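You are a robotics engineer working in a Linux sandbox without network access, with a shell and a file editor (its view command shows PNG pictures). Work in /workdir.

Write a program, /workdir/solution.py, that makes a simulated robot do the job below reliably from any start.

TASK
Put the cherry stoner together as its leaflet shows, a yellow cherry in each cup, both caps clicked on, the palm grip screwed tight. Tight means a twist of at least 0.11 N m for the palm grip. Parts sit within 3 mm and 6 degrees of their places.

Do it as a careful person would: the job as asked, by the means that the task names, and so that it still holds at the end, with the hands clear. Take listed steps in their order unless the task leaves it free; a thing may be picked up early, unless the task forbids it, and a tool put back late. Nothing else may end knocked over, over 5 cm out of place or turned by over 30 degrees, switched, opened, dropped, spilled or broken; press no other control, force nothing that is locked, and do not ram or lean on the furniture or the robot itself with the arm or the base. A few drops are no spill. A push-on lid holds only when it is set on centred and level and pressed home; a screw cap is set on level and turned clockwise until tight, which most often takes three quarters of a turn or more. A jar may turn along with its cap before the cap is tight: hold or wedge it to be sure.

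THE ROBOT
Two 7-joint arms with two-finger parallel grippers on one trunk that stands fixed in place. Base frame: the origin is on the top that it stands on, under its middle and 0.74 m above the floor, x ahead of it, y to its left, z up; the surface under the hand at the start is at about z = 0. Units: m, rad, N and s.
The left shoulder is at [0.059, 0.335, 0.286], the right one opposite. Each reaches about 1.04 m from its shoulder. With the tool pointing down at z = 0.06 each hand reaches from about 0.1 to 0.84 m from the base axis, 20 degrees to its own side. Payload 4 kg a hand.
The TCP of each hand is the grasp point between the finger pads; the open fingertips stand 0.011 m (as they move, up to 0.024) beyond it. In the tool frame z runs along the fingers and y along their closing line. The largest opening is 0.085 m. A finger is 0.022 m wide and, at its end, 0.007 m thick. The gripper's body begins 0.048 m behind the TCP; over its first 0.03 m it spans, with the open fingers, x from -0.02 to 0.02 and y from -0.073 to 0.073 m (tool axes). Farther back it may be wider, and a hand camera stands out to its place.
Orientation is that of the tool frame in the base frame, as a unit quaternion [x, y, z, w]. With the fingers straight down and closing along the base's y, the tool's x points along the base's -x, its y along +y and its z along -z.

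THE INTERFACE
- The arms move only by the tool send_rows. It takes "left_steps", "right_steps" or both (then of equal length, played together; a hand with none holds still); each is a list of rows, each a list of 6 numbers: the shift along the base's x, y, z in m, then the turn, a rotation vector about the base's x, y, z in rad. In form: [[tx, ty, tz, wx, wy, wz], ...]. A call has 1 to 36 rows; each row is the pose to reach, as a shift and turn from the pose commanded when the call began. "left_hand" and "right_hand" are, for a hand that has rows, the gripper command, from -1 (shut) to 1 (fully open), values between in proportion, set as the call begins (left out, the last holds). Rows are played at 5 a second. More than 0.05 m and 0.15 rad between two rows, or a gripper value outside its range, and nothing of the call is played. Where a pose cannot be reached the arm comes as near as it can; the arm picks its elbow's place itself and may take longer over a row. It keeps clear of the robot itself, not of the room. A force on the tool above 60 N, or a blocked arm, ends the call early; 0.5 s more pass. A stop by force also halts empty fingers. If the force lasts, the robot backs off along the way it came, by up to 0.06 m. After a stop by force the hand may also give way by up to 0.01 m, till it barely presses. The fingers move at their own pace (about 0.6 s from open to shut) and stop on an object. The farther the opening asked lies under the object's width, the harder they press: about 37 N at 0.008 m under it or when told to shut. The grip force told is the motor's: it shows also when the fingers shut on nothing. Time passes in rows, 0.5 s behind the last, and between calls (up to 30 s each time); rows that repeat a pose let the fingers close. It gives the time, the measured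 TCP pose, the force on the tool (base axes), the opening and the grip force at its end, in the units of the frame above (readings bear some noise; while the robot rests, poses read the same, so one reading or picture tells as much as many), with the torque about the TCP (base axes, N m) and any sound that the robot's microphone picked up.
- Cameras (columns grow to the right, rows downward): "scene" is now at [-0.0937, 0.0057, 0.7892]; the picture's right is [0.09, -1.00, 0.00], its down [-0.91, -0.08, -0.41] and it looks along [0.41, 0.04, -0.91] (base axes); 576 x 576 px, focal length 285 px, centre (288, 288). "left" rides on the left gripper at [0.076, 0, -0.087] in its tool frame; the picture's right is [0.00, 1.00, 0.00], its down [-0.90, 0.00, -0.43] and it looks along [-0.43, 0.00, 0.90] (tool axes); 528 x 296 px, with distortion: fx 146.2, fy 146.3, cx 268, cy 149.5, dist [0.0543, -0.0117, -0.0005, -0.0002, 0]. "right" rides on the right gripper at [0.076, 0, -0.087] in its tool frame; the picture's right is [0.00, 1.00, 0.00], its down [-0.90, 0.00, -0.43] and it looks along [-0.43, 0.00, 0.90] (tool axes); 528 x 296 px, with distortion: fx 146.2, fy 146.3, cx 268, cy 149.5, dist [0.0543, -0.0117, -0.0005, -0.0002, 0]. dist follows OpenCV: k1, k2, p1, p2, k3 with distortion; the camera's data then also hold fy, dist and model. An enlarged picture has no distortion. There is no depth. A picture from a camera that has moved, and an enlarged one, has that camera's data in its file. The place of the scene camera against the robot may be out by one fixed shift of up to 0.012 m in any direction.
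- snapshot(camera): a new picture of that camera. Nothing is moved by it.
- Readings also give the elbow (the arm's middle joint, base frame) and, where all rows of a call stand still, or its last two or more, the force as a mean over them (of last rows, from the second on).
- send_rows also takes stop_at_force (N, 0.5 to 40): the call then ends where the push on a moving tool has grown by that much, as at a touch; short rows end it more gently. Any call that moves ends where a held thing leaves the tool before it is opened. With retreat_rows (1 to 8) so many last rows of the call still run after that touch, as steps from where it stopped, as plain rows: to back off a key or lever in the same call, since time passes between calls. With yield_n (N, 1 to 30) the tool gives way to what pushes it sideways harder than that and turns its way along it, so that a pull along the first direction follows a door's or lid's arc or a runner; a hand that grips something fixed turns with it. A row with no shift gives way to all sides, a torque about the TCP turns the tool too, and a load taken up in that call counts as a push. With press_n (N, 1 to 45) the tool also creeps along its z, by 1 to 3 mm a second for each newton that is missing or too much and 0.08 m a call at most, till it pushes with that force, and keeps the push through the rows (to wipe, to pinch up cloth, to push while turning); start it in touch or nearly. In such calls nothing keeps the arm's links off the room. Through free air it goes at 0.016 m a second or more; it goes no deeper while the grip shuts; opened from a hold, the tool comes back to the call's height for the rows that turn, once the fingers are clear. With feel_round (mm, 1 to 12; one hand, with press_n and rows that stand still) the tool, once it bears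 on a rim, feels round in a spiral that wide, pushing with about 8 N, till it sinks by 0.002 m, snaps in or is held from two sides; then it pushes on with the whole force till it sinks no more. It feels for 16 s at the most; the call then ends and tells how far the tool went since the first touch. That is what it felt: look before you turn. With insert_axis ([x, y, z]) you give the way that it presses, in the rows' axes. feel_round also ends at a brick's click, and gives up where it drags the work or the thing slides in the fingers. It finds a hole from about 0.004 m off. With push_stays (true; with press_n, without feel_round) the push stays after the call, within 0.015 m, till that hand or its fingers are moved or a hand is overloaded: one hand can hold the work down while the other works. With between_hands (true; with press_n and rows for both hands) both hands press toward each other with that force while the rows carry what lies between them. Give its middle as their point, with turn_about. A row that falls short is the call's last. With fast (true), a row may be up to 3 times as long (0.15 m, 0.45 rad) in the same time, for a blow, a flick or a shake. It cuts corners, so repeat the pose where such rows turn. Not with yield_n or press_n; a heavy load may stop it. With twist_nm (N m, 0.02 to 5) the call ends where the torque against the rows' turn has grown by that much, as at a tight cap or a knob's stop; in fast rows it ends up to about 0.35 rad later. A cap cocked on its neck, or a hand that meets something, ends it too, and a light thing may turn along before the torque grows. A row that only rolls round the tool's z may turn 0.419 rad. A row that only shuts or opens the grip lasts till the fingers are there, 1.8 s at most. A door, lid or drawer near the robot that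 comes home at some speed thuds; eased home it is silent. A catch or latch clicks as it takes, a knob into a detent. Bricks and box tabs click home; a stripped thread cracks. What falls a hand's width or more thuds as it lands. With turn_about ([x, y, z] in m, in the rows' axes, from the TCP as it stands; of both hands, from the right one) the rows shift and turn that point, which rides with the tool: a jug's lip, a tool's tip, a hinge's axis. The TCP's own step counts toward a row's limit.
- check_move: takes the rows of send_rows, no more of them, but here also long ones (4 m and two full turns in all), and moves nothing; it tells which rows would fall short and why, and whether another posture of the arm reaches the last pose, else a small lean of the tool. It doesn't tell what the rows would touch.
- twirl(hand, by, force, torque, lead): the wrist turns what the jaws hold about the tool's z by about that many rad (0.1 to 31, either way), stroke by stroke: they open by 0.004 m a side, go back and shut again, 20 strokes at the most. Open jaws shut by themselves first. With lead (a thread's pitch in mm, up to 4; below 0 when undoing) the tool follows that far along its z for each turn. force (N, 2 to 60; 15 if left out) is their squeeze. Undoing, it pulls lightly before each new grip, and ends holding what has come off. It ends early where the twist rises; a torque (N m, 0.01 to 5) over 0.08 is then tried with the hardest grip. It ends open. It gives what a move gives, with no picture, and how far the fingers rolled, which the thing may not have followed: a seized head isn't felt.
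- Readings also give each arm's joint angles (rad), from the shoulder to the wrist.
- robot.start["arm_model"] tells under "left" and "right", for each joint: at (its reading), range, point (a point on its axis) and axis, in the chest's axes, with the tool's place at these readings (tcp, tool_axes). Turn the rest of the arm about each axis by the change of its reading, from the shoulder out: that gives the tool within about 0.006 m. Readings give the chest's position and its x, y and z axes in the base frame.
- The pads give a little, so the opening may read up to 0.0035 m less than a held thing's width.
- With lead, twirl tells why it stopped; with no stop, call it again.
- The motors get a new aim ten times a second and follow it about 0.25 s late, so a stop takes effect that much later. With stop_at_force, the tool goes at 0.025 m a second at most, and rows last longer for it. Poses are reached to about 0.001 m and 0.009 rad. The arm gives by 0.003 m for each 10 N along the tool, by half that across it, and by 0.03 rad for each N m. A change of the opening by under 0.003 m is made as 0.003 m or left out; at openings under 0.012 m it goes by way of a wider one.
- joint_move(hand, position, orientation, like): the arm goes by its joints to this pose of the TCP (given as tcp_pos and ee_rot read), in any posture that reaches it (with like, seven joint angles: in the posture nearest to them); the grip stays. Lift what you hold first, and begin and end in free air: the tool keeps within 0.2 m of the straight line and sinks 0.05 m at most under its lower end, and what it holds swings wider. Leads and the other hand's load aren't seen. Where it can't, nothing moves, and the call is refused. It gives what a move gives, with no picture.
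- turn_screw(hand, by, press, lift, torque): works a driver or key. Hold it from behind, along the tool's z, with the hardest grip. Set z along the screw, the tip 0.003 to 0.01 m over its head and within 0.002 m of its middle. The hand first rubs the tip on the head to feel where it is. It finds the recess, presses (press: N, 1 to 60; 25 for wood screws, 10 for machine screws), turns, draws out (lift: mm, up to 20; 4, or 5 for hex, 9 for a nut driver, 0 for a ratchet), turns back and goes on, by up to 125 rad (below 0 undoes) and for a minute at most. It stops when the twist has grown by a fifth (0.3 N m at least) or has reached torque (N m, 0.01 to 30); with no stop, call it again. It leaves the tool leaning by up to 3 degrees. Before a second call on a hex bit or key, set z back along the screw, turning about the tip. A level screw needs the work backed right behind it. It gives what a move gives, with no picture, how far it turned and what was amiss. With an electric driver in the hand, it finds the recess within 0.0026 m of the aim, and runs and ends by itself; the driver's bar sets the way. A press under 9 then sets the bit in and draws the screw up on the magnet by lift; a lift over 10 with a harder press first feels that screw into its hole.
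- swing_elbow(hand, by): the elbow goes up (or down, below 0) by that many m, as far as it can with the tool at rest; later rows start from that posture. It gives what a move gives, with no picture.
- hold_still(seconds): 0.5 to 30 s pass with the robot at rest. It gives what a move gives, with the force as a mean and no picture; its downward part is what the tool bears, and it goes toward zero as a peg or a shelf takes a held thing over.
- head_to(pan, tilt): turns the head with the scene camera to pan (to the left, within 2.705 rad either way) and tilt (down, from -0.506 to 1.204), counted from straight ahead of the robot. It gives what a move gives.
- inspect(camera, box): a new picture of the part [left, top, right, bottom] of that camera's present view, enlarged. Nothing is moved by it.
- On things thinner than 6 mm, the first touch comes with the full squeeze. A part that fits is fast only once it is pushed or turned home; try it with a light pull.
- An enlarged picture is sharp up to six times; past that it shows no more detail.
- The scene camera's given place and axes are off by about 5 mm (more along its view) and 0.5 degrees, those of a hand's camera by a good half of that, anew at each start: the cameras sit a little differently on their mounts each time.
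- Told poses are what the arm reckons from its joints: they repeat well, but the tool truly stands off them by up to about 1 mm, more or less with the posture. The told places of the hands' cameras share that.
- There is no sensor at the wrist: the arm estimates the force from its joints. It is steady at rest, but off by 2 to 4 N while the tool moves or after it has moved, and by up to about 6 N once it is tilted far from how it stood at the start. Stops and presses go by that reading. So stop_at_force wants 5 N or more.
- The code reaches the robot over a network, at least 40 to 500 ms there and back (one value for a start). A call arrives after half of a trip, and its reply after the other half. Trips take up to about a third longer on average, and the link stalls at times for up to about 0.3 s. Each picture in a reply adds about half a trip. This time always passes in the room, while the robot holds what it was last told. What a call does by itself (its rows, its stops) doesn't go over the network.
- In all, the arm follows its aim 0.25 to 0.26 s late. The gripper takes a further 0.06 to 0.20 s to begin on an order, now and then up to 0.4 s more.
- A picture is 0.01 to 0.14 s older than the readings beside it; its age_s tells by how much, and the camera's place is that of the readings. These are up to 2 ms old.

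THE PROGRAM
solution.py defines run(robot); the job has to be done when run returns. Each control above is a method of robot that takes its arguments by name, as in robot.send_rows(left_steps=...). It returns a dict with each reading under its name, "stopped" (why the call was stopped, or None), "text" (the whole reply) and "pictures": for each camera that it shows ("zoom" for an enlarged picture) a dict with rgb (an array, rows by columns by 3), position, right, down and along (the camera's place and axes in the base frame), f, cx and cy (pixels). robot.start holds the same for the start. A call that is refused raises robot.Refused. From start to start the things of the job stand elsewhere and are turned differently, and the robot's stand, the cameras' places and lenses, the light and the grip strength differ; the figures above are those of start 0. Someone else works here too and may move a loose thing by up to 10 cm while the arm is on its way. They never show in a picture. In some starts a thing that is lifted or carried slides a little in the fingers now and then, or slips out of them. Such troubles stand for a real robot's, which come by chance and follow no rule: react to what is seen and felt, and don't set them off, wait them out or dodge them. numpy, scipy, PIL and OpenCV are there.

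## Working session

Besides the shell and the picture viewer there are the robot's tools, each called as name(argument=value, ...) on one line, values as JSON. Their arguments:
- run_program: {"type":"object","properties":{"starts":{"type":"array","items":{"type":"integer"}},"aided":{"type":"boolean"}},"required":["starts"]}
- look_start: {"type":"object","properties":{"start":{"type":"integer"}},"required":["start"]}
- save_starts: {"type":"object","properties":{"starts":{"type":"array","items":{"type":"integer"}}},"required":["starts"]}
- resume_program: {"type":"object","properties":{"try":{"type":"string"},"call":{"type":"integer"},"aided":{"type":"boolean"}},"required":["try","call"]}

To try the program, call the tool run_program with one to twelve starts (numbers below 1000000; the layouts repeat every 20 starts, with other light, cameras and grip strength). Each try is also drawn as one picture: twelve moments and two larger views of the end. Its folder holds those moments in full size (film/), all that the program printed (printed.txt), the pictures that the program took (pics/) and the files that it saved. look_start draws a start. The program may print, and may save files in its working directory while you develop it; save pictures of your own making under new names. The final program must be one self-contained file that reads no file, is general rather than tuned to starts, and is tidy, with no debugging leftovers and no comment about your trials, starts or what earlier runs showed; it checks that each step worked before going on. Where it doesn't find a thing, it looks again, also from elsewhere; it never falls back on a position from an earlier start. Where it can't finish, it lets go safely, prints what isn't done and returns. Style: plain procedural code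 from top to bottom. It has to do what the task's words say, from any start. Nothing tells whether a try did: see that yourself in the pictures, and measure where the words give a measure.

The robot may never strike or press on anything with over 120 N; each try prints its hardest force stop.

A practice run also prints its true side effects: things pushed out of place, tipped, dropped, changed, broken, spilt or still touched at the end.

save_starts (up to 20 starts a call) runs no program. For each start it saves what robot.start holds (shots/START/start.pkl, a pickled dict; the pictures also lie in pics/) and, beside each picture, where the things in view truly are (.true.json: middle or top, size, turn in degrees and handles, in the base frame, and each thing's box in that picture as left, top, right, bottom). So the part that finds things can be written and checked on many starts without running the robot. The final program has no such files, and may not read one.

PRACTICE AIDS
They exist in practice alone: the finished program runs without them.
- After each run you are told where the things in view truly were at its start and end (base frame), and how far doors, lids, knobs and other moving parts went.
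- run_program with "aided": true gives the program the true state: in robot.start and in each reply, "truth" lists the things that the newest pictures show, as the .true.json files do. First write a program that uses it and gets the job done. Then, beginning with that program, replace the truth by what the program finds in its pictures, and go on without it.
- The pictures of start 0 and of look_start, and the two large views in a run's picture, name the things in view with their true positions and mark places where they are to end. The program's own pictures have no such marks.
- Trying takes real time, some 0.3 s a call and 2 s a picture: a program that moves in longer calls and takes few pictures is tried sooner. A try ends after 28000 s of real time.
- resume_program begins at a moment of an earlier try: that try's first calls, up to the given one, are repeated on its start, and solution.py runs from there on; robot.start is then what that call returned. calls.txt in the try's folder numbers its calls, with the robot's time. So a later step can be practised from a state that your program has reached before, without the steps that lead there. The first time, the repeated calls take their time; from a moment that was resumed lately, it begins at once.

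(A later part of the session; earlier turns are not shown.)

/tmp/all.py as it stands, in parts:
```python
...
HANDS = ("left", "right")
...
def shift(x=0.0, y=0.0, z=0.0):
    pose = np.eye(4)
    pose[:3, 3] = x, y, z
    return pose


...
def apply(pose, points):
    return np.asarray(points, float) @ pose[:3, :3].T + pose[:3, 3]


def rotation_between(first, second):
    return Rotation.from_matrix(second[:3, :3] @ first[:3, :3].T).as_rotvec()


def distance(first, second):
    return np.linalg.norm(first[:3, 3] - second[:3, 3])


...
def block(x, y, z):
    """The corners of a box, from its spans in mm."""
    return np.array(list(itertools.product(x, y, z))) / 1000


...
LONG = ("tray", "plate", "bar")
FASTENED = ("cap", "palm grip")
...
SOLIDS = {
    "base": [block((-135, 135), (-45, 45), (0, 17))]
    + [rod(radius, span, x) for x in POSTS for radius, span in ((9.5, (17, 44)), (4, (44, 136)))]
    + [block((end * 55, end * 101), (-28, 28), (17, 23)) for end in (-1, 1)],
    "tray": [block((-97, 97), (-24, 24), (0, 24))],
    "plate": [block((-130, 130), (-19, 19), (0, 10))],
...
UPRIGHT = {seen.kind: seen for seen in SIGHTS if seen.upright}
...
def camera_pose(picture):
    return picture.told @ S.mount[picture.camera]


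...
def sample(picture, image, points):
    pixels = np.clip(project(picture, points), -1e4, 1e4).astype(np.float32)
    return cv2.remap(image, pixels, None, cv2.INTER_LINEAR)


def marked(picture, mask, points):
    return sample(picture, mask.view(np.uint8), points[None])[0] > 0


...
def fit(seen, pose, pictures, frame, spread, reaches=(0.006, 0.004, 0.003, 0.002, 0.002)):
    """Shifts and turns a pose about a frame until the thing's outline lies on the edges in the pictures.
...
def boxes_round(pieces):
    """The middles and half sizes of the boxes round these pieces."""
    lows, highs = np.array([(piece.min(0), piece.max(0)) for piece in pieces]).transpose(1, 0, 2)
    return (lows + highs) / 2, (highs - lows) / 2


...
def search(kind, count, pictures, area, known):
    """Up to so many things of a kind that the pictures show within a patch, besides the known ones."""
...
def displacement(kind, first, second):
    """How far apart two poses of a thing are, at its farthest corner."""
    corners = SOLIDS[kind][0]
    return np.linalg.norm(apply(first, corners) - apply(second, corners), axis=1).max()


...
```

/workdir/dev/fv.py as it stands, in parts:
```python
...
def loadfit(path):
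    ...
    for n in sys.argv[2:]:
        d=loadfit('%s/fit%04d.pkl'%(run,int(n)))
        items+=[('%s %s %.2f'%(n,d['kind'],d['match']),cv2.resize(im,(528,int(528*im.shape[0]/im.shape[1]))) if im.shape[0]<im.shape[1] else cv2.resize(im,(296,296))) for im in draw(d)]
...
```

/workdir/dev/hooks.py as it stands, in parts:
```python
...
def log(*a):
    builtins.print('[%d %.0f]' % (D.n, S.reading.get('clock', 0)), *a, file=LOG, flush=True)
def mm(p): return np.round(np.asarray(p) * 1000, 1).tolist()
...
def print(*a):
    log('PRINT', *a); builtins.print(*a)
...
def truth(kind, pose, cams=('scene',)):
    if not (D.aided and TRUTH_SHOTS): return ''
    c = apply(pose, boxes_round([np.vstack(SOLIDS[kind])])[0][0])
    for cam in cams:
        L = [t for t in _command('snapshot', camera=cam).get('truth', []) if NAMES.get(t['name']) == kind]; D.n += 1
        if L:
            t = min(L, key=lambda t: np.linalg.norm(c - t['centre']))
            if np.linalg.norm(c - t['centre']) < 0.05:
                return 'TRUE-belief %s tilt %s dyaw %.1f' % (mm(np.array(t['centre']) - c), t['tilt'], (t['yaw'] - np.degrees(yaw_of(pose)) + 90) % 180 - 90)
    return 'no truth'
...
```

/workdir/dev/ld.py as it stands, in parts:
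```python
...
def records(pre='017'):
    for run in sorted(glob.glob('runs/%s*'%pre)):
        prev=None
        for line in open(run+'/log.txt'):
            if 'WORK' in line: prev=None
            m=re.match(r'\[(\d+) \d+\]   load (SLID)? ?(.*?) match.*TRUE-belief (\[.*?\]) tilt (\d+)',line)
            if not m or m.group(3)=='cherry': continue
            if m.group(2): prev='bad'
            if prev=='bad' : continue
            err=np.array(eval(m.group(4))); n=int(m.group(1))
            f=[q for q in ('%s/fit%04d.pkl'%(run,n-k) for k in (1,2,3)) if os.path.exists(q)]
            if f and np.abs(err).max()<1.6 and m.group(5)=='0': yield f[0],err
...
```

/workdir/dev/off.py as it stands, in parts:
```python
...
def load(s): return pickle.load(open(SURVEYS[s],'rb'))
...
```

View /tmp/a.png

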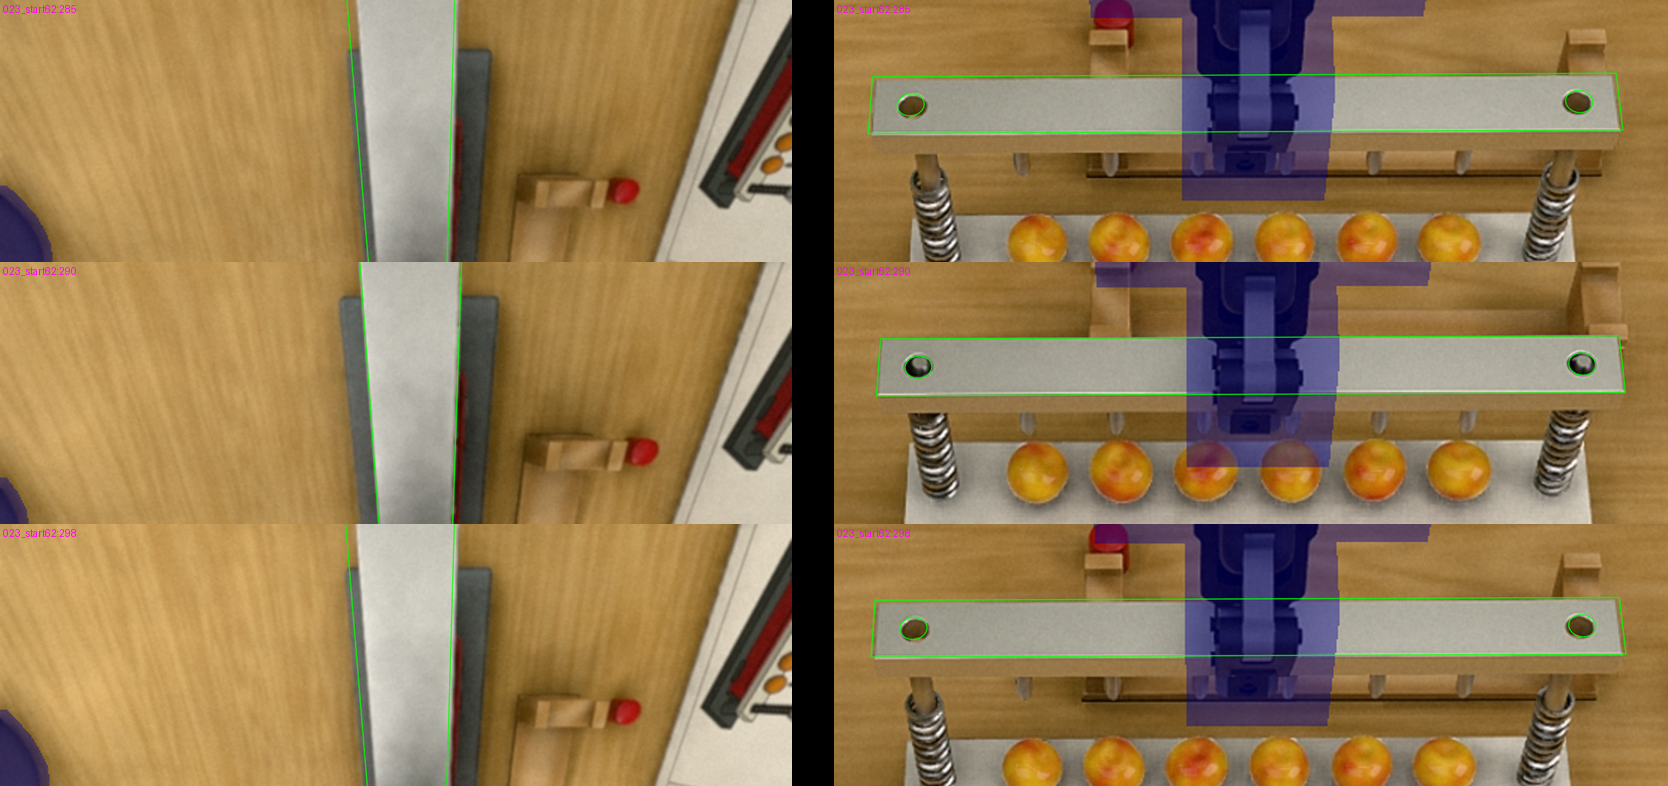

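```bash
cd /workdir && for f in runs/01[6-9]*/log.txt runs/02[1-3]*/log.txt; do awk -v f=$(basename $(dirname $f)) '/WORK/{fe=0} /feel to/{fe=1} /SLID/&&!fe{sub(/\(.*pics to #[0-9]*\)/,""); sub(/ +load SLID/,""); print f,$0}' $f; done | sed 's/-0\.0\b/0/g; s/TRUE-belief/T-b/' | cut -c1-150
cat > /tmp/lt.py <<'EOF'
__name__='x'
exec(open('/workdir/dev/fv.py').read())
for run in sorted(glob.glob('runs/023*')):
    out={}
    for f in sorted(glob.glob(run+'/fit*.pkl')):
        if os.path.getsize(f)>2e6: continue
        d=pickle.load(open(f,'rb'))
        if d['kind'] not in ('bar','base') or d['match']<0.8: continue
        d=loadfit(f)
        pts=np.array([[x,y,0.042] for x in np.arange(-.1,.1,.01) for y in(-.008,.008)]) if d['kind']=='bar' else np.array([[x,y,0.017] for x in np.arange(-.12,.12,.01) for y in(-.038,.038)])
        if d['kind']=='bar' and d['after'][2,2]<0.9: continue
        for p in d['pictures']:
            q=apply(d['after'],pts); q=q[marked(p,p.clear,q)]
            if len(q): out.setdefault((d['kind'],p.camera=='scene'),[]).extend(sample(p,p.tints,q[None])[0][:,0])
    print(run[5:],' | '.join('%s %s %s'%(k[0],'S' if k[1] else 'H',np.percentile(v,[5,25,50,75,95]).round(1)) for k,v in sorted(out.items())))
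EOF
python3 /tmp/lt.py
```

```text
017_start43 [65 80] tray match 0.87 moved [-0.4, -1.0, -3.1] turned [-0.6, 0.0, -0.1]  T-b [0.7, 0.8, -2.4] tilt 0 dyaw 0.3
017_start43 [89 96] tray match 0.83 moved [-0.5, 0.1, -2.0] turned [-0.6, 0, 0.1]  T-b [0.4, 1.1, -0.9] tilt 0 dyaw 0
017_start43 [345 443] bar match 0.70 moved [-0.3, 0, 1.1] turned [0.9, 0.0, 0.5]  T-b [1.0, 0.4, -0.1] tilt 0 dyaw -0.5
017_start43 [351 445] bar match 0.67 moved [-0.8, -0.6, 1.2] turned [1.1, 0, 0.9]  T-b [1.0, 0.9, -1.7] tilt 1 dyaw -2.0
017_start43 [358 449] bar match 0.80 moved [-0.6, -0.8, 0.2] turned [2.8, -0.1, 0.7]  T-b [1.7, 1.2, -1.3] tilt 1 dyaw -1.8
017_start43 [365 453] bar match 0.85 moved [-0.1, 0, 0.4] turned [2.8, -0.1, 0.2]  T-b [1.6, 1.2, -1.4] tilt 1 dyaw -2.6
017_start43 [372 456] bar match 0.89 moved [0.8, -0.1, -0.5] turned [4.5, -0.2, -0.8]  T-b [0.9, 0.9, -0.1] tilt 2 dyaw -1.2
017_start43 [385 463] bar match 0.90 moved [0.2, 0.0, 0.2] turned [1.7, -0.1, -0.2]  T-b [1.0, 0.8, 0.2] tilt 0 dyaw -0.8
017_start43 [391 466] bar match 0.89 moved [-0.3, -0.2, 0.6] turned [4.2, -0.1, -0.3]  T-b [0.5, 0.5, -0.4] tilt 3 dyaw -1.1
017_start45 [184 350] cherry match 0.39 moved [-0.9, 2.7, -1.3] turned [0.0, 0.0, 0.0]  T-b [-0.1, -2.8, 1.2] tilt 2 dyaw -74.0
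017_start50 [301 491] spring match 0.59 moved [1.4, 0, -2.3] turned [0.7, 2.4, 0.0]  T-b [-0.7, -0.2, 2.8] tilt 0 dyaw -31.4
019_start42 [335 521] spring match 0.66 moved [-1.6, -0.7, -0.5] turned [-0.9, 3.5, 0.0]  T-b [1.1, 0, 1.3] tilt 0 dyaw 36.0
019_start43 [363 514] bar match 0.50 moved [-1.6, -0.1, 3.5] turned [0.2, 0, 0]  T-b [0.2, 1.1, -2.3] tilt 1 dyaw 0.0
019_start43 [369 516] bar match 0.84 moved [0.4, 0.4, -3.9] turned [-0.2, 0.0, 0.0]  T-b [0.0, 0.7, 1.5] tilt 1 dyaw 0
019_start45 [66 119] tray match 0.75 moved [0.7, 2.0, -4.5] turned [-0.4, 0, 0]  T-b [-0.5, -0.8, -1.3] tilt 0 dyaw -0.1
019_start58 [373 698] cap match 0.47 moved [-3.1, -0.7, -2.5] turned [0, 0.0, 0]  T-b [1.5, 0.6, 2.8] tilt 0 dyaw -77.8
021_start52 [323 531] spring match 0.49 moved [-0.5, 0.0, -4.7] turned [-0.1, -0.5, 0.0]  
022_start47 [892 1232] palm grip match 0.79 moved [-0.8, 0.9, -7.7] turned [0.0, 0.1, 0.0]  T-b [-1.0, 0.1, 0.0] tilt 0 dyaw 75.2
022_start52 [300 504] spring match 0.53 moved [0.1, -0.1, -4.0] turned [-0.6, -2.2, 0.0]  T-b [-0.7, -0.4, 4.0] tilt 0 dyaw -67.2
022_start52 [326 539] bar match 0.87 moved [0.9, -0.1, -8.5] turned [-0.4, 0, 0.0]  T-b [0.8, 0.7, 1.4] tilt 0 dyaw 0.5
022_start54 [125 164] tray match 0.68 moved [1.1, 0.4, -3.9] turned [-0.2, 0, 0.0]  T-b [0.1, 0.5, -0.8] tilt 0 dyaw -0.2
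023_start60 [64 116] tray match 0.47 moved [-0.4, -0.8, -1.4] turned [-2.4, 0, 0]  
023_start62 [285 445] bar match 0.56 moved [-1.9, 0.4, 3.2] turned [-0.1, 0, 0.0]  
023_start63 [351 514] bar match 0.57 moved [-1.7, 0, 4.0] turned [0.2, 0, 0.0]  
023_start63 [356 516] bar match 0.84 moved [0.1, 0.1, -3.9] turned [-0.2, 0.0, 0]  
023_start65 [241 417] spring match 0.64 moved [-1.4, -0.1, 2.6] turned [0.0, 3.8, 0.0]  
023_start65 [310 500] bar match 0.88 moved [-0.9, 0, -5.1] turned [-0.2, 0, 0.0]  
023_start66 [354 678] bar match 0.80 moved [0.4, 0.9, -3.8] turned [-0.6, 0.0, 0.0]  
023_start67 [64 92] tray match 0.84 moved [-1.1, -0.2, 2.8] turned [-0.9, 0.0, 0.0]  
023_start67 [226 383] spring match 0.51 moved [-1.2, -0.8, -5.9] turned [0, 0.9, 0]  
023_start67 [420 613] spring match 0.55 moved [-1.2, -1.1, -1.8] turned [2.6, -2.6, 0.0]  
023_start67 [425 616] spring match 0.50 moved [-2.5, -1.9, 0.3] turned [-3.0, 3.0, 0]  
023_start71 [65 100] tray match 0.76 moved [1.1, 0.2, -4.9] turned [0, 0.0, 0.0]  
023_start71 [265 446] spring match 0.75 moved [0, -0.5, -9.1] turned [0, 0.7, 0]  
023_start71 [294 485] bar match 0.56 moved [-1.7, -0.3, 3.2] turned [0.4, 0, 0]  
023_start71 [299 487] bar match 0.83 moved [0.2, -0.6, -3.8] turned [-0.1, 0.0, 0.0]  
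023_start60 bar H [-0.2  0.2  0.4  0.6  0.7] | bar S [0.1 0.1 0.2 0.2 0.2] | base H [-0.9 -0.7 -0.4 -0.3 -0.1] | base S [-0.4 -0.3 -0.2 -0.2 -0.1]
023_start61 bar H [-0.4 -0.1  0.1  0.4  0.8] | base H [-1.2 -1.  -0.6 -0.3  0.1] | base S [-0.7 -0.6 -0.3 -0.1  0.1]
023_start62 bar H [-0.3  0.2  0.4  0.6  0.7] | bar S [0.2 0.3 0.3 0.3 0.4] | base H [-0.9 -0.7 -0.4 -0.3 -0.2] | base S [-0.4 -0.3 -0.3 -0.2 -0.1]
023_start63 bar H [-0.1  0.1  0.4  0.6  0.7] | bar S [0.  0.1 0.1 0.1 0.2] | base H [-1.  -0.8 -0.4 -0.3 -0.1] | base S [-0.5 -0.4 -0.4 -0.4 -0.3]
023_start64 base H [-0.6 -0.5 -0.4 -0.2  0. ] | base S [-0.5 -0.4 -0.2 -0.1  0.1]
023_start65 bar H [-0.5 -0.2  0.1  0.3  0.4] | bar S [-0.1 -0.1 -0.  -0.   0. ] | base H [-1.1 -0.9 -0.4 -0.3 -0.1] | base S [-0.4 -0.4 -0.3 -0.2 -0.2]
023_start66 bar H [-0.5 -0.1  0.1  0.3  0.4] | bar S [-0.1 -0.1  0.1  0.1  0.2] | base H [-0.9 -0.6 -0.3 -0.1 -0. ] | base S [-0.4 -0.3 -0.1 -0.   0. ]
023_start67 bar H [-0.5 -0.2  0.   0.2  0.5] | bar S [-0.4 -0.4 -0.4 -0.3 -0.3] | base H [-1.1 -0.8 -0.3 -0.1  0. ] | base S [-0.4 -0.3 -0.3 -0.2 -0.1]
023_start68 bar H [-0.4  0.1  0.4  0.5  0.7] | bar S [-0.3 -0.3 -0.2 -0.2 -0.1] | base H [-1.  -0.8 -0.4 -0.3 -0.1] | base S [-0.6 -0.5 -0.4 -0.3 -0.3]
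023_start69 bar H [-0.4  0.   0.2  0.4  0.7] | bar S [0.1 0.1 0.2 0.3 0.3] | base H [-0.9 -0.7 -0.5 -0.4 -0.2] | base S [-0.6 -0.5 -0.4 -0.3 -0.2]
023_start70 bar H [-0.4 -0.2  0.1  0.2  0.5] | bar S [-0.4 -0.1 -0.1 -0.  -0. ] | base H [-1.  -0.8 -0.4 -0.3 -0.1] | base S [-0.5 -0.4 -0.4 -0.3 -0.2]
023_start71 bar H [-0.2  0.2  0.4  0.5  0.6] | bar S [-0.1 -0.1 -0.   0.1  0.1] | base H [-0.9 -0.7 -0.4 -0.3  0.1] | base S [-0.6 -0.4 -0.3 -0.2 -0. ]
```

```bash
cd /workdir && cat > dev/hold.py <<'EOF'
# benchmark of hold measurement on recorded looks
__name__='x'
exec(open('/workdir/dev/fv.py').read())
def records(runs):
    for run in runs:
        fe=0; fits=sorted(int(f[-8:-4]) for f in glob.glob(run+'/fit*.pkl')); k=0
        for l in open(run+'/log.txt'):
            if 'WORK' in l: fe=0; k=0
            if 'feel to' in l: fe=1
            m=re.match(r'\[(\d+) \d+\]\s+load (SLID)? ?(tray|plate|bar|spring|cap|palm grip) match',l)
            if m:
                n=int(m.group(1)); f=max(x for x in fits if x<=n); d=loadfit('%s/fit%04d.pkl'%(run,f))
                if d['kind']!=m.group(3) or d['before'][2,2]<0.9: continue
                t=re.search(r'TRUE-belief (\[.*?\]) tilt (\d+)',l)
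                c=boxes_round([np.vstack(SOLIDS[d['kind']])])[0][0]
                d['true']=None if not t else apply(d['after'] if m.group(2) else d['before'],c)+np.array(eval(t.group(1)))/1000
                d['c']=c; d['tilt']=t and int(t.group(2)); d['fe']=fe; d['name']='%s:%d'%(run[5:].replace('start',''),f); d['slid']=bool(m.group(2)); k+=1; d['k']=k
                d['hand']=min(HANDS,key=lambda h:distance(d['tools'][h],d['before']))
                yield d
def show(d,pose,match):
    return '%s p%.1f m%.2f'%(mm(apply(pose,d['c'])-apply(d['before'],d['c'])),np.degrees(rotation_between(d['before'],pose)@d['tools'][d['hand']][:3,1]),match)
EOF
cat > /tmp/h1.py <<'EOF'
exec(open('/workdir/dev/hold.py').read())
for d in records(sys.argv[1:]):
    kind=d['kind']; frame=d['tools'][d['hand']]@shift(z=0.015)
    spread = [0.002 if kind in LONG else 0.0007, 0.0005, 0.004, 0, 0.01 if kind in FASTENED else 0.05, 0]
    far=fit(UPRIGHT[kind],d['before'],d['pictures'],frame,spread,(0.008, 0.006, 0.004, 0.003, 0.002, 0.002))
    near=fit(UPRIGHT[kind],d['before'],d['pictures'],frame,spread,(0.002,0.002,0.002))
    if max(displacement(kind,p[0],d['before']) for p in (far,near))>0.003:
        print(d['name'],kind[:4],'post' if d['fe'] else 'pre%d'%d['k'],'far',show(d,*far),'near',show(d,*near),'TRUE %s t%d'%(mm(d['true']-apply(d['before'],d['c'])),d['tilt']) if d['true'] is not None else '',flush=True)
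EOF
ls -d runs/019_* runs/02[23]_* | xargs -P 6 -n 1 python3 /tmp/h1.py | sort -k2,3 | sed 's/-0\.0\b/0/g; s/, / /g' | cut -c1-150
```

```text
023_62:290 bar post far [-0.2 -0.3 -3.4] p-0.1 m0.80 near [-0.2 -0.3 -3.4] p-0.1 m0.80 
023_62:294 bar post far [-1.7 0.2 2.9] p0.2 m0.64 near [-0.2 0.2 -0.1] p0.0 m0.81 
023_62:298 bar post far [-2.0 0.2 4.0] p0.2 m0.58 near [-0.4 0.2 0.4] p0.0 m0.81 
023_62:303 bar post far [-0.5 -0.1 -4.4] p-0.1 m0.79 near [-0.5 -0.1 -4.4] p-0.1 m0.80 
023_62:307 bar post far [-2.0 0.5 3.6] p0.2 m0.69 near [-0.5 0.3 0.7] p0.0 m0.81 
023_62:311 bar post far [-2.0 -0.2 0.2] p0.0 m0.56 near [-0.3 -0.4 -3.9] p-0.1 m0.81 
023_62:316 bar post far [-2.2 -0.2 0.1] p0.1 m0.57 near [-0.5 -0.5 -3.6] p-0.1 m0.81 
023_62:320 bar post far [-0.5 -0.3 -3.4] p-0.1 m0.81 near [-0.5 -0.3 -3.4] p-0.1 m0.81 
023_65:319 bar post far [-1.0 0.4 -0.1] p-3.1 m0.90 near [-1.0 0.5 -0.1] p-3.1 m0.91 
023_65:336 bar post far [-1.4 1.0 0.6] p-8.8 m0.87 near [-1.3 0.3 -2.3] p-5.1 m0.45 
023_65:340 bar post far [-1.1 1.4 -1.4] p-6.2 m0.89 near [-1.2 -0.1 0.8] p-3.8 m0.50 
023_65:345 bar post far [-1.6 0.3 -0.6] p-8.6 m0.89 near [-1.5 -0.5 -1.9] p-3.3 m0.38 
019_42:370 bar pre1 far [-1.5 -0.3 2.6] p-0.1 m0.52 near [0.4 -0.4 -1.4] p-0.2 m0.80 TRUE [1.1 0.3 0.8] t1
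019_43:362 bar pre1 far [-1.6 -0.1 3.5] p0.2 m0.50 near [0.4 0.1 -0.9] p0.0 m0.80 TRUE [-1.4 1.0 1.2] t1
022_42:355 bar pre1 far [-1.6 -0.3 2.6] p0.1 m0.55 near [0.1 -0.6 -1.1] p0 m0.81 TRUE [0.3 0.3 1.2] t1
022_52:325 bar pre1 far [0.9 -0.2 -8.5] p-0.4 m0.87 near [0.8 -0.6 -2.5] p-1.1 m0.30 TRUE [1.7 0.5 -7.1] t0
023_63:351 bar pre1 far [-1.7 0.0 4.0] p0.2 m0.57 near [0.0 0.1 0.1] p0.0 m0.84 
023_65:310 bar pre1 far [-0.9 0 -5.1] p0.2 m0.88 near [-0.8 0 -5.1] p0.1 m0.87 
023_66:354 bar pre1 far [0.4 0.8 -3.8] p0.6 m0.80 near [0.3 0.8 -3.8] p0.5 m0.80 
023_67:459 bar pre1 far [-1.2 -0.8 2.5] p-0.2 m0.94 near [-1.2 -0.8 2.5] p-0.2 m0.94 
023_71:294 bar pre1 far [-1.7 -0.3 3.2] p0.4 m0.56 near [0.1 -0.9 -1.7] p0.3 m0.83 
019_43:368 bar pre2 far [0.4 0.3 -3.9] p-0.2 m0.84 near [0.4 0.3 -3.8] p-0.2 m0.83 TRUE [0.4 1.0 -2.4] t1
023_62:285 bar pre2 far [-1.9 0.4 3.2] p-0.1 m0.56 near [-0.3 0.3 -0.5] p-0.3 m0.81 
023_63:356 bar pre2 far [0.1 0.1 -3.9] p-0.2 m0.84 near [0.0 0.1 -3.9] p-0.2 m0.84 
023_67:464 bar pre2 far [-1.2 -0.9 2.2] p0.2 m0.93 near [-1.0 -0.9 2.0] p0.2 m0.92 
023_71:299 bar pre2 far [0.2 -0.6 -3.8] p-0.1 m0.83 near [0.2 -0.6 -3.8] p-0.1 m0.83 
019_44:434 cap post far [-0.3 -0.1 3.0] p0 m0.41 near [-0.3 -0.1 3.0] p0 m0.41 TRUE [-2.1 -0.8 0.6] t1
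019_44:457 cap post far [-0.3 -0.2 3.2] p0 m0.42 near [-0.4 -0.2 3.2] p0 m0.42 TRUE [-2.0 -0.2 -0.2] t1
023_68:366 cap post far [-0.4 -0.1 3.0] p-0.1 m0.43 near [-0.4 -0.1 3.0] p-0.1 m0.43 
019_44:419 cap pre1 far [-0.3 -0.1 3.3] p0 m0.41 near [-0.3 -0.1 3.2] p0 m0.41 TRUE [-1.2 -0.7 0.7] t1
019_45:359 cap pre1 far [1.0 0.3 -3.3] p0.0 m0.40 near [1.0 0.3 -3.3] p0.0 m0.40 TRUE [0.7 -0.2 0.1] t0
019_50:401 palm post far [0.9 0.5 -2.9] p-0.1 m0.49 near [0.9 0.5 -2.9] p-0.1 m0.49 TRUE [1.4 0.2 -0.2] t0
022_47:891 palm pre1 far [-0.8 0.9 -7.7] p-0.1 m0.79 near [-0.2 0.7 -6.6] p0.0 m0.65 TRUE [-1.8 1.0 -7.7] t0
022_47:105 plat post far [-0.3 0.6 0.2] p-3.5 m0.90 near [-0.3 0.6 0.2] p-3.4 m0.90 TRUE [0.2 -0.6 -0.7] t4
022_42:257 spri post far [0.7 -0.7 -2.6] p2.0 m0.27 near [-0.2 -0.1 -0.8] p-1.1 m0.27 TRUE [2.2 -1.5 0.1] t1
022_42:261 spri post far [0.7 -0.5 -2.9] p2.2 m0.34 near [-0.6 0 -1.6] p-2.0 m0.37 TRUE [2.9 -2.3 1.4] t0
022_42:301 spri post far [-1.3 -0.6 0.5] p-3.8 m0.37 near [0.2 -0.7 0.1] p0.3 m0.31 TRUE [1.0 -1.9 3.4] t2
022_52:304 spri post far [-0.1 -0.1 2.9] p-2.4 m0.49 near [0.4 -0.1 1.0] p0.4 m0.58 TRUE [-0.3 -1.4 3.5] t2
023_61:343 spri post far [-0.5 -0.5 -1.5] p-3.5 m0.68 near [-0.4 -0.4 -1.3] p-3.3 m0.67 
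023_61:353 spri post far [-2.1 -2.0 -1.9] p-0.3 m0.34 near [-0.5 -0.3 -0.7] p-2.3 m0.49 
023_67:230 spri post far [-1.6 -0.8 -1.3] p-3.6 m0.51 near [-1.3 -0.9 -0.8] p-3.2 m0.49 
023_67:263 spri post far [-1.2 -0.5 -1.8] p-2.4 m0.50 near [-0.9 -0.4 -1.2] p-2.0 m0.47 
023_67:273 spri post far [-1.1 -0.5 -2.0] p-2.3 m0.49 near [-0.9 -0.5 -1.4] p-2.1 m0.49 
023_67:283 spri post far [-1.2 -0.6 -1.4] p-2.7 m0.53 near [-1.0 -0.5 -0.8] p-2.3 m0.50 
023_67:293 spri post far [-1.2 -0.7 -2.5] p-2.4 m0.52 near [-0.9 -0.7 -1.9] p-2.1 m0.52 
023_60:355 spri pre1 far [-1.4 0.0 2.0] p-2.5 m0.63 near [-1.3 0 1.9] p-2.4 m0.61 
023_64:359 spri pre1 far [-1.1 0.6 1.1] p-3.0 m0.68 near [-1.0 0.6 0.5] p-3.2 m0.68 
023_65:241 spri pre1 far [-1.4 -0.1 2.6] p-3.8 m0.64 near [-1.3 -0.1 2.7] p-3.7 m0.61 
023_67:420 spri pre1 far [-1.2 -1.1 -1.8] p-3.6 m0.55 near [-1.2 -1.1 -1.7] p-3.2 m0.53 
023_70:269 spri pre1 far [-0.2 -0.2 2.9] p-1.1 m0.66 near [-0.2 -0.1 2.8] p-0.9 m0.70 
023_71:265 spri pre1 far [0 -0.5 -9.1] p-0.7 m0.75 near [0.4 -0.4 -1.7] p1.2 m0.52 
019_42:334 spri pre2 far [-1.1 -0.5 0.5] p-4.1 m0.63 near [-0.2 -0.4 -1.0] p-1.2 m0.52 TRUE [-0.5 -0.7 0.8] t0
022_42:252 spri pre2 far [-1.2 0.0 -0.4] p-4.0 m0.38 near [0.1 -0.3 -1.4] p0.1 m0.36 TRUE [1.7 -1.2 0.6] t1
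022_52:299 spri pre2 far [0.1 -0.1 -4.0] p2.3 m0.53 near [-0.3 0 -2.1] p-0.1 m0.43 TRUE [-0.6 -0.5 0.0] t0
023_67:226 spri pre2 far [-1.2 -0.8 -5.9] p-0.9 m0.51 near [0 -0.6 0.1] p-0.1 m0.58 
023_67:425 spri pre2 far [-2.5 -1.9 0.3] p4.3 m0.50 near [-1.0 -0.4 -0.5] p-0.1 m0.58 
019_45:65 tray pre1 far [0.7 2.0 -4.5] p0.4 m0.75 near [0.7 2.0 -4.5] p0.3 m0.76 TRUE [0.2 1.2 -5.8] t0
022_52:64 tray pre1 far [-0.7 0.5 2.3] p-0.3 m0.88 near [-0.7 0.5 2.3] p-0.3 m0.88 TRUE [0.0 0.6 0.1] t0
022_54:124 tray pre1 far [1.1 0.4 -3.9] p0.2 m0.68 near [1.1 0.4 -3.9] p0.2 m0.69 TRUE [1.2 0.9 -4.7] t0
023_60:64 tray pre1 far [-0.4 -0.8 -1.4] p2.4 m0.47 near [-0.4 -1.1 -0.5] p1.6 m0.46 
023_67:64 tray pre1 far [-1.1 -0.2 2.8] p0.9 m0.84 near [-1.1 -0.2 2.8] p0.9 m0.85 
023_71:65 tray pre1 far [1.1 0.2 -4.9] p0.0 m0.76 near [-0.2 1.4 -1.8] p-0.3 m0.52 
022_52:70 tray pre2 far [-0.5 0 2.7] p-0.4 m0.90 near [-0.5 0 2.7] p-0.4 m0.90 TRUE [0.0 -0.1 0.6] t0
```

```bash
cd /workdir && cat > dev/spr.py <<'EOF'
import re,sys,glob,ast,numpy as np
K=sys.argv[1]
for f in sorted(sum([glob.glob('/workdir/runs/'+a+'*/log.txt') for a in sys.argv[2:]],[])):
    L=open(f).read().split('\n'); kind=None; out=[]; ep=None
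    for l in L:
        m=re.search(r'WORK (\w+)',l)
        if m: kind=m.group(1); ep=None
        m=re.search(r'\[(\d+).*plan (%s) (\w+) cost \S+ \((\S+), (\S+), .*from (\[.*?\])'%K,l)
        if m and m.group(2).startswith(kind): ep=dict(n=m.group(1),hand=m.group(3)[0],along=m.group(4),lean=m.group(5),feels=[],slid='',end=None,grip='',tb='',base='',z=eval(m.group(6))[2]); out.append(ep)
        if ep is None: continue
        m=re.search(r'feel to (\[.*\])',l)
        if m: ep['feels'].append(np.array(eval(m.group(1))))
        m=re.search(r'grip \w+ match (\S+) moved (\[.*?\])',l)
        if m: ep['grip']=m.group(2)
        m=re.search(r'confirm base match (\S+) moved (\[.*?\])',l)
        if m and not ep['feels']: ep['base']=eval(m.group(2))[:2]
        m=re.search(r'load.*TRUE-belief (\[.*?\]) tilt (\d+)',l)
        if m and not ep['feels']: ep['tb']='T-b '+m.group(1)+' t'+m.group(2)
        if 'SLID' in l: ep['slid']+='~' if not ep['feels'] else 't'
        m=re.search(r'rows.*hand=(\S+).*-> (\[[^]]*\])',l)
        if m and ep['feels'] and ep['end'] is None: ep['end']=np.array(eval(m.group(2)))
    for e in out:
        if e['feels'] and e['end'] is not None:
            print(f.split('/')[-2].replace('start',''),'%s %s a%s l%s z%.0f n%d%s grip%s base%s end-aim%s %s'%(e['n'],e['hand'],e['along'],e['lean'],e['z'],len(e['feels']),e['slid'],e['grip'],e['base'],(e['end']-e['feels'][0])[:2].round(1).tolist(),e['tb']))
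EOF
python3 dev/spr.py spring 021 022 023 | sed 's/-0\.0\b/0/g; s/, / /g' | awk '{print}' | cut -c1-130
```

```text
021_42 276 l a0 l0 z0 n1 grip[0.7 -0.9 -0.1] base[-0.4 -0.4] end-aim[0.2 0.2] 
021_42 300 l a0 l12 z-0 n1 grip[-0.1 0.5 -0.1] base[0.6 -0.4] end-aim[0.2 -0.1] 
021_47 211 l a0 l-12 z0 n1 grip[-0.3 -0.1 0] base[0.6 1.3] end-aim[0.4 -0.8] 
021_47 234 l a0 l-12 z-0 n1 grip[-0.3 -0.2 0] base[0 -0.4] end-aim[-0.1 0.0] 
021_49 279 r a0 l0 z0 n1 grip[0.7 -0.3 0.0] base[1.1 1.9] end-aim[-0.4 -0.2] 
021_49 303 r a0 l0 z0 n1 grip[-0.3 0.4 0.0] base[1.6 1.4] end-aim[-0.2 0.3] 
021_52 267 l a0 l0 z-0 n3 grip[-0.9 -0.7 -0.1] base[-1.3 0.1] end-aim[1.9 -0.1] 
021_52 305 r a0 l-12 z-0 n1~ grip[0.0 -0.1 -0.1] base[0.4 1.8] end-aim[-0.2 0.3] 
021_53 215 l a0 l0 z0 n1 grip[-0.5 0.8 -0.1] base[0.3 1.8] end-aim[0.2 0.3] 
021_53 238 l a0 l0 z-0 n1 grip[-0.5 0.4 -0.1] base[0.4 0.4] end-aim[-0.1 0.0] 
021_54 233 l a0 l0 z0 n1 grip[0.0 -0.4 -0.1] base[0.9 0.5] end-aim[-0.1 0.6] 
021_54 257 l a0 l0 z-0 n1 grip[0 -0.5 0] base[0 0.1] end-aim[-0.6 0.7] 
022_42 235 l a0 l0 z0 n5t grip[0.1 -1.8 0] base[0.3 -0.5] end-aim[0.5 1.8] T-b [1.7 -1.2 0.6] t1
022_42 311 l a0 l12 z0 n1 grip[0.6 0.0 0] base[0.8 -0.1] end-aim[0.1 -0.2] T-b [-0.2 -0.6 0.0] t0
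022_47 254 l a0 l-12 z0 n1 grip[-0.2 -0.1 0] base[0.7 1.3] end-aim[0.2 0.4] T-b [0 0.3 0.2] t0
022_47 280 l a0 l-12 z-0 n1 grip[0.1 -0.1 -0.1] base[-0.1 -0.6] end-aim[-0.3 0.5] T-b [-1.5 0.6 0.0] t0
022_49 238 r a0 l0 z-0 n1 grip[0.1 -0.5 0] base[0.4 1.3] end-aim[0.1 -0.5] T-b [1.3 0.5 -0.2] t0
022_49 265 r a0 l0 z0 n1 grip[0.2 -0.3 0] base[0.6 0.9] end-aim[0.1 -0.3] T-b [-0.6 -0.3 -0.4] t0
022_52 253 l a0 l0 z-0 n1 grip[-0.8 -0.9 -0.1] base[-1.6 0.2] end-aim[0.1 -0.1] T-b [-1.0 -1.3 0.1] t0
022_52 280 r a0 l-12 z-0 n1~ grip[-0.5 0.2 0] base[0.1 1.4] end-aim[0.3 -0.3] T-b [-0.7 -0.4 4.0] t0
022_53 231 l a0 l0 z-0 n1 grip[-0.4 0.8 0] base[0.2 1.8] end-aim[0.5 0.3] T-b [0.2 -1.0 0.0] t0
022_53 257 l a0 l0 z-0 n1 grip[-0.3 -0.2 -0.1] base[0.4 0.7] end-aim[0.1 0.0] T-b [-0.5 0.0 -0.6] t0
022_54 310 l a0 l0 z0 n1 grip[0.1 -0.7 -0.1] base[0.3 0.3] end-aim[0.4 0.2] T-b [-0.4 0 0.2] t0
022_54 337 l a0 l0 z-0 n1 grip[-0.2 -0.4 -0.1] base[0.1 -0.1] end-aim[0.0 0.4] T-b [1.4 -0.4 0.3] t0
023_60 321 l a0 l0 z0 n1 grip[1.5 0.4 -0.1] base[-1.0 -0.8] end-aim[-0.1 0.6] 
023_60 344 l a0 l12 z0 n3 grip[-1.5 0.3 -0.1] base[0.3 -0.4] end-aim[1.9 0.2] 
023_61 233 r a0 l-12 z-0 n1 grip[-0.4 -0.1 0] base[-0.4 1.3] end-aim[-0.3 0.1] 
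023_61 317 l a15 l-35 z7 n5t grip[1.3 1.4 1.2] base[0.4 -2.3] end-aim[0.6 3.8] 
023_62 215 l a0 l0 z-0 n1 grip[0.2 -0.9 0] base[0.6 -0.1] end-aim[0.5 0.2] 
023_62 239 r a0 l-12 z-0 n1 grip[0.9 -0.1 -0.3] base[-0.4 1.0] end-aim[0.3 0.0] 
023_63 288 r a0 l0 z-0 n1 grip[-0.9 0.3 -0.1] base[-0.2 0] end-aim[0.1 0.3] 
023_63 311 r a0 l0 z0 n1 grip[-0.1 -0.6 -0.1] base[-0.3 0.2] end-aim[-0.1 -0.5] 
023_64 324 r a0 l0 z0 n1 grip[-0.6 -0.3 -0.1] base[0.9 0.4] end-aim[-0.4 -0.5] 
023_64 347 l a0 l0 z-0 n1 grip[-0.2 0.5 0] base[0.4 0.4] end-aim[-0.4 -0.2] 
023_65 230 l a0 l0 z-0 n3~ grip[-0.2 -0.1 -0.1] base[-1.0 -0.4] end-aim[2.1 0.1] 
023_65 271 l a0 l-12 z0 n1 grip[-0.4 0.7 -0.1] base[-0.8 -0.1] end-aim[-0.4 0.4] 
023_66 291 r a0 l0 z-0 n1 grip[0.0 -0.8 -0.1] base[0.8 1.3] end-aim[0.3 -0.2] 
023_66 315 l a0 l0 z0 n1 grip[-0.1 -0.8 -0.1] base[0.6 0.7] end-aim[-0.4 0.7] 
023_67 210 l a0 l-12 z0 n11~tt grip[-0.5 1.2 -0.2] base[-1.3 1.8] end-aim[-108.8 151.9] 
023_67 386 l a0 l12 z-0 n1 grip[-0.9 0 0] base[0.1 1.6] end-aim[-0.1 0.2] 
023_67 409 l a15 l-35 z7 n2~~ grip[0.3 1.1 0.7] base[-0.7 1.8] end-aim[-1.8 -1.6] 
023_68 234 r a0 l0 z0 n1 grip[-0.1 -0.8 -0.1] base[0.3 0.9] end-aim[0.1 -0.6] 
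023_68 257 l a0 l0 z-0 n3 grip[0 -0.5 -0.1] base[-0.1 0] end-aim[2.1 -0.8] 
023_69 278 r a0 l0 z0 n1 grip[0.7 -0.6 0.0] base[0.3 0.8] end-aim[-0.5 -0.2] 
023_69 361 r a0 l0 z0 n1 grip[-0.1 -0.6 -0.1] base[1.1 0.1] end-aim[0.2 -0.1] 
023_70 234 r a0 l0 z0 n1 grip[-0.5 -0.1 -0.1] base[0.0 -0.4] end-aim[-0.4 -0.7] 
023_70 258 l a0 l0 z0 n1 grip[-1.1 -0.6 0] base[0.0 0.7] end-aim[0.2 -0.2] 
023_71 230 l a0 l0 z0 n1 grip[-0.7 -1.4 0] base[1.1 0.3] end-aim[0.5 0.1] 
023_71 254 l a0 l0 z0 n1~ grip[0.2 -0.5 -0.1] base[0.4 -0.3] end-aim[-0.1 0.1] 
```

```bash
cd /workdir && cat > dev/bs.py <<'EOF'
__name__='x'
exec(open('/workdir/dev/fv.py').read())
import ast
run=sys.argv[1]; out=[]
V={'face':[block((-135,135),(-45,45),(14.5,))],'solid':[block((-135,135),(-45,45),(1.5,14.5))],'half':[block((-135,135),(-45,45),(7,14.5))]}
for f in sorted(glob.glob(run+'/fit*.pkl')):
    if os.path.getsize(f)>2e6: continue
    d=pickle.load(open(f,'rb'))
    if d['kind']!='base' or d['pictures'][0]['camera']=='scene' or len(d['pictures'])>2: continue
    d=loadfit(f); frame=d['before'].copy(); frame[2,3]=0.0085; r=dict(run=run,n=int(f[-8:-4]),hand=d['pictures'][0]['camera'],cam=camera_pose(d['pictures'][0]),before=d['before'],tool=d['tools'][d['pictures'][0]['camera']])
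    for k,faces in V.items():
        seen=copy.copy(UPRIGHT['base']); seen.faces=faces
        r[k]=fit(seen,d['before'],d['pictures'],frame,(0.0015,0.0015,0,0,0,0.03))
    out.append(r)
pickle.dump(out,open('/tmp/bs_%s.pkl'%run[5:],'wb'))
EOF
ls -d runs/023_* | xargs -P 6 -n 1 python3 dev/bs.py; cat > /tmp/bs2.py <<'EOF'
import pickle,glob,numpy as np
X0={61:(308,30),66:(358,180),70:(358,180),69:(358,80)}
for s in (60,62,65,67,68):
    print(s)
    for r in pickle.load(open('/tmp/bs_023_start%d.pkl'%s,'rb')):
        t=np.array(X0.get(s,(358,-20)))
        print('  ',r['n'],r['hand'][0],'cam',(r['cam'][:3,3]*1000-[*t,0]).round().astype(int),' '.join('%s %s %.2f m%.2f'%(k[0],(r[k][0][:2,3]*1000-t).round(1),np.degrees(np.arctan2(r[k][0][1,0],r[k][0][0,0]))-90,r[k][1]) for k in('face','solid')))
EOF
python3 /tmp/bs2.py | sed 's/  */ /g' | head -75
```

```text
60Traceback (most recent call last):
  File "/workdir/dev/bs.py", line 10, in <module>
    d=loadfit(f); frame=d['before'].copy(); frame[2,3]=0.0085; r=dict(run=run,n=int(f[-8:-4]),hand=d['pictures'][0]['camera'],cam=camera_pose(d['pictures'][0]),before=d['before'],tool=d['tools'][d['pictures'][0]['camera']])
                                                                                                   ~~~~~~~~~~~~~~~~^^^^^^^^^^
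TypeError: 'types.SimpleNamespace' object is not subscriptable
Traceback (most recent call last):
  File "/workdir/dev/bs.py", line 10, in <module>
    d=loadfit(f); frame=d['before'].copy(); frame[2,3]=0.0085; r=dict(run=run,n=int(f[-8:-4]),hand=d['pictures'][0]['camera'],cam=camera_pose(d['pictures'][0]),before=d['before'],tool=d['tools'][d['pictures'][0]['camera']])
                                                                                                   ~~~~~~~~~~~~~~~~^^^^^^^^^^
TypeError: 'types.SimpleNamespace' object is not subscriptable
Traceback (most recent call last):
  File "/workdir/dev/bs.py", line 10, in <module>
    d=loadfit(f); frame=d['before'].copy(); frame[2,3]=0.0085; r=dict(run=run,n=int(f[-8:-4]),hand=d['pictures'][0]['camera'],cam=camera_pose(d['pictures'][0]),before=d['before'],tool=d['tools'][d['pictures'][0]['camera']])
                                                                                                   ~~~~~~~~~~~~~~~~^^^^^^^^^^
TypeError: 'types.SimpleNamespace' object is not subscriptable
Traceback (most recent call last):
  File "/workdir/dev/bs.py", line 10, in <module>
    d=loadfit(f); frame=d['before'].copy(); frame[2,3]=0.0085; r=dict(run=run,n=int(f[-8:-4]),hand=d['pictures'][0]['camera'],cam=camera_pose(d['pictures'][0]),before=d['before'],tool=d['tools'][d['pictures'][0]['camera']])
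                                                                                                   ~~~~~~~~~~~~~~~~^^^^^^^^^^
TypeError: 'types.SimpleNamespace' object is not subscriptable
Traceback (most recent call last):
  File "/workdir/dev/bs.py", line 10, in <module>
    d=loadfit(f); frame=d['before'].copy(); frame[2,3]=0.0085; r=dict(run=run,n=int(f[-8:-4]),hand=d['pictures'][0]['camera'],cam=camera_pose(d['pictures'][0]),before=d['before'],tool=d['tools'][d['pictures'][0]['camera']])
                                                                                                   ~~~~~~~~~~~~~~~~^^^^^^^^^^
TypeError: 'types.SimpleNamespace' object is not subscriptable
Traceback (most recent call last):
  File "/workdir/dev/bs.py", line 10, in <module>
    d=loadfit(f); frame=d['before'].copy(); frame[2,3]=0.0085; r=dict(run=run,n=int(f[-8:-4]),hand=d['pictures'][0]['camera'],cam=camera_pose(d['pictures'][0]),before=d['before'],tool=d['tools'][d['pictures'][0]['camera']])
                                                                                                   ~~~~~~~~~~~~~~~~^^^^^^^^^^
TypeError: 'types.SimpleNamespace' object is not subscriptable
Traceback (most recent call last):
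  File "/workdir/dev/bs.py", line 10, in <module>
    d=loadfit(f); frame=d['before'].copy(); frame[2,3]=0.0085; r=dict(run=run,n=int(f[-8:-4]),hand=d['pictures'][0]['camera'],cam=camera_pose(d['pictures'][0]),before=d['before'],tool=d['tools'][d['pictures'][0]['camera']])
                                                                                                   ~~~~~~~~~~~~~~~~^^^^^^^^^^
TypeError: 'types.SimpleNamespace' object is not subscriptable
Traceback (most recent call last):
  File "/workdir/dev/bs.py", line 10, in <module>
    d=loadfit(f); frame=d['before'].copy(); frame[2,3]=0.0085; r=dict(run=run,n=int(f[-8:-4]),hand=d['pictures'][0]['camera'],cam=camera_pose(d['pictures'][0]),before=d['before'],tool=d['tools'][d['pictures'][0]['camera']])
                                                                                                   ~~~~~~~~~~~~~~~~^^^^^^^^^^
TypeError: 'types.SimpleNamespace' object is not subscriptable
Traceback (most recent call last):
  File "/workdir/dev/bs.py", line 10, in <module>
    d=loadfit(f); frame=d['before'].copy(); frame[2,3]=0.0085; r=dict(run=run,n=int(f[-8:-4]),hand=d['pictures'][0]['camera'],cam=camera_pose(d['pictures'][0]),before=d['before'],tool=d['tools'][d['pictures'][0]['camera']])
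                                                                                                   ~~~~~~~~~~~~~~~~^^^^^^^^^^
TypeError: 'types.SimpleNamespace' object is not subscriptable
Traceback (most recent call last):
  File "/workdir/dev/bs.py", line 10, in <module>
    d=loadfit(f); frame=d['before'].copy(); frame[2,3]=0.0085; r=dict(run=run,n=int(f[-8:-4]),hand=d['pictures'][0]['camera'],cam=camera_pose(d['pictures'][0]),before=d['before'],tool=d['tools'][d['pictures'][0]['camera']])
                                                                                                   ~~~~~~~~~~~~~~~~^^^^^^^^^^
TypeError: 'types.SimpleNamespace' object is not subscriptable
Traceback (most recent call last):
  File "/workdir/dev/bs.py", line 10, in <module>
    d=loadfit(f); frame=d['before'].copy(); frame[2,3]=0.0085; r=dict(run=run,n=int(f[-8:-4]),hand=d['pictures'][0]['camera'],cam=camera_pose(d['pictures'][0]),before=d['before'],tool=d['tools'][d['pictures'][0]['camera']])
                                                                                                   ~~~~~~~~~~~~~~~~^^^^^^^^^^
TypeError: 'types.SimpleNamespace' object is not subscriptable
Traceback (most recent call last):
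  File "/workdir/dev/bs.py", line 10, in <module>
    d=loadfit(f); frame=d['before'].copy(); frame[2,3]=0.0085; r=dict(run=run,n=int(f[-8:-4]),hand=d['pictures'][0]['camera'],cam=camera_pose(d['pictures'][0]),before=d['before'],tool=d['tools'][d['pictures'][0]['camera']])
                                                                                                   ~~~~~~~~~~~~~~~~^^^^^^^^^^
TypeError: 'types.SimpleNamespace' object is not subscriptable
Traceback (most recent call last):
  File "/tmp/bs2.py", line 5, in <module>
    for r in pickle.load(open('/tmp/bs_023_start%d.pkl'%s,'rb')):
                         ~~~~^^^^^^^^^^^^^^^^^^^^^^^^^^^^^^^^^^
FileNotFoundError: [Errno 2] No such file or directory: '/tmp/bs_023_start60.pkl'
```

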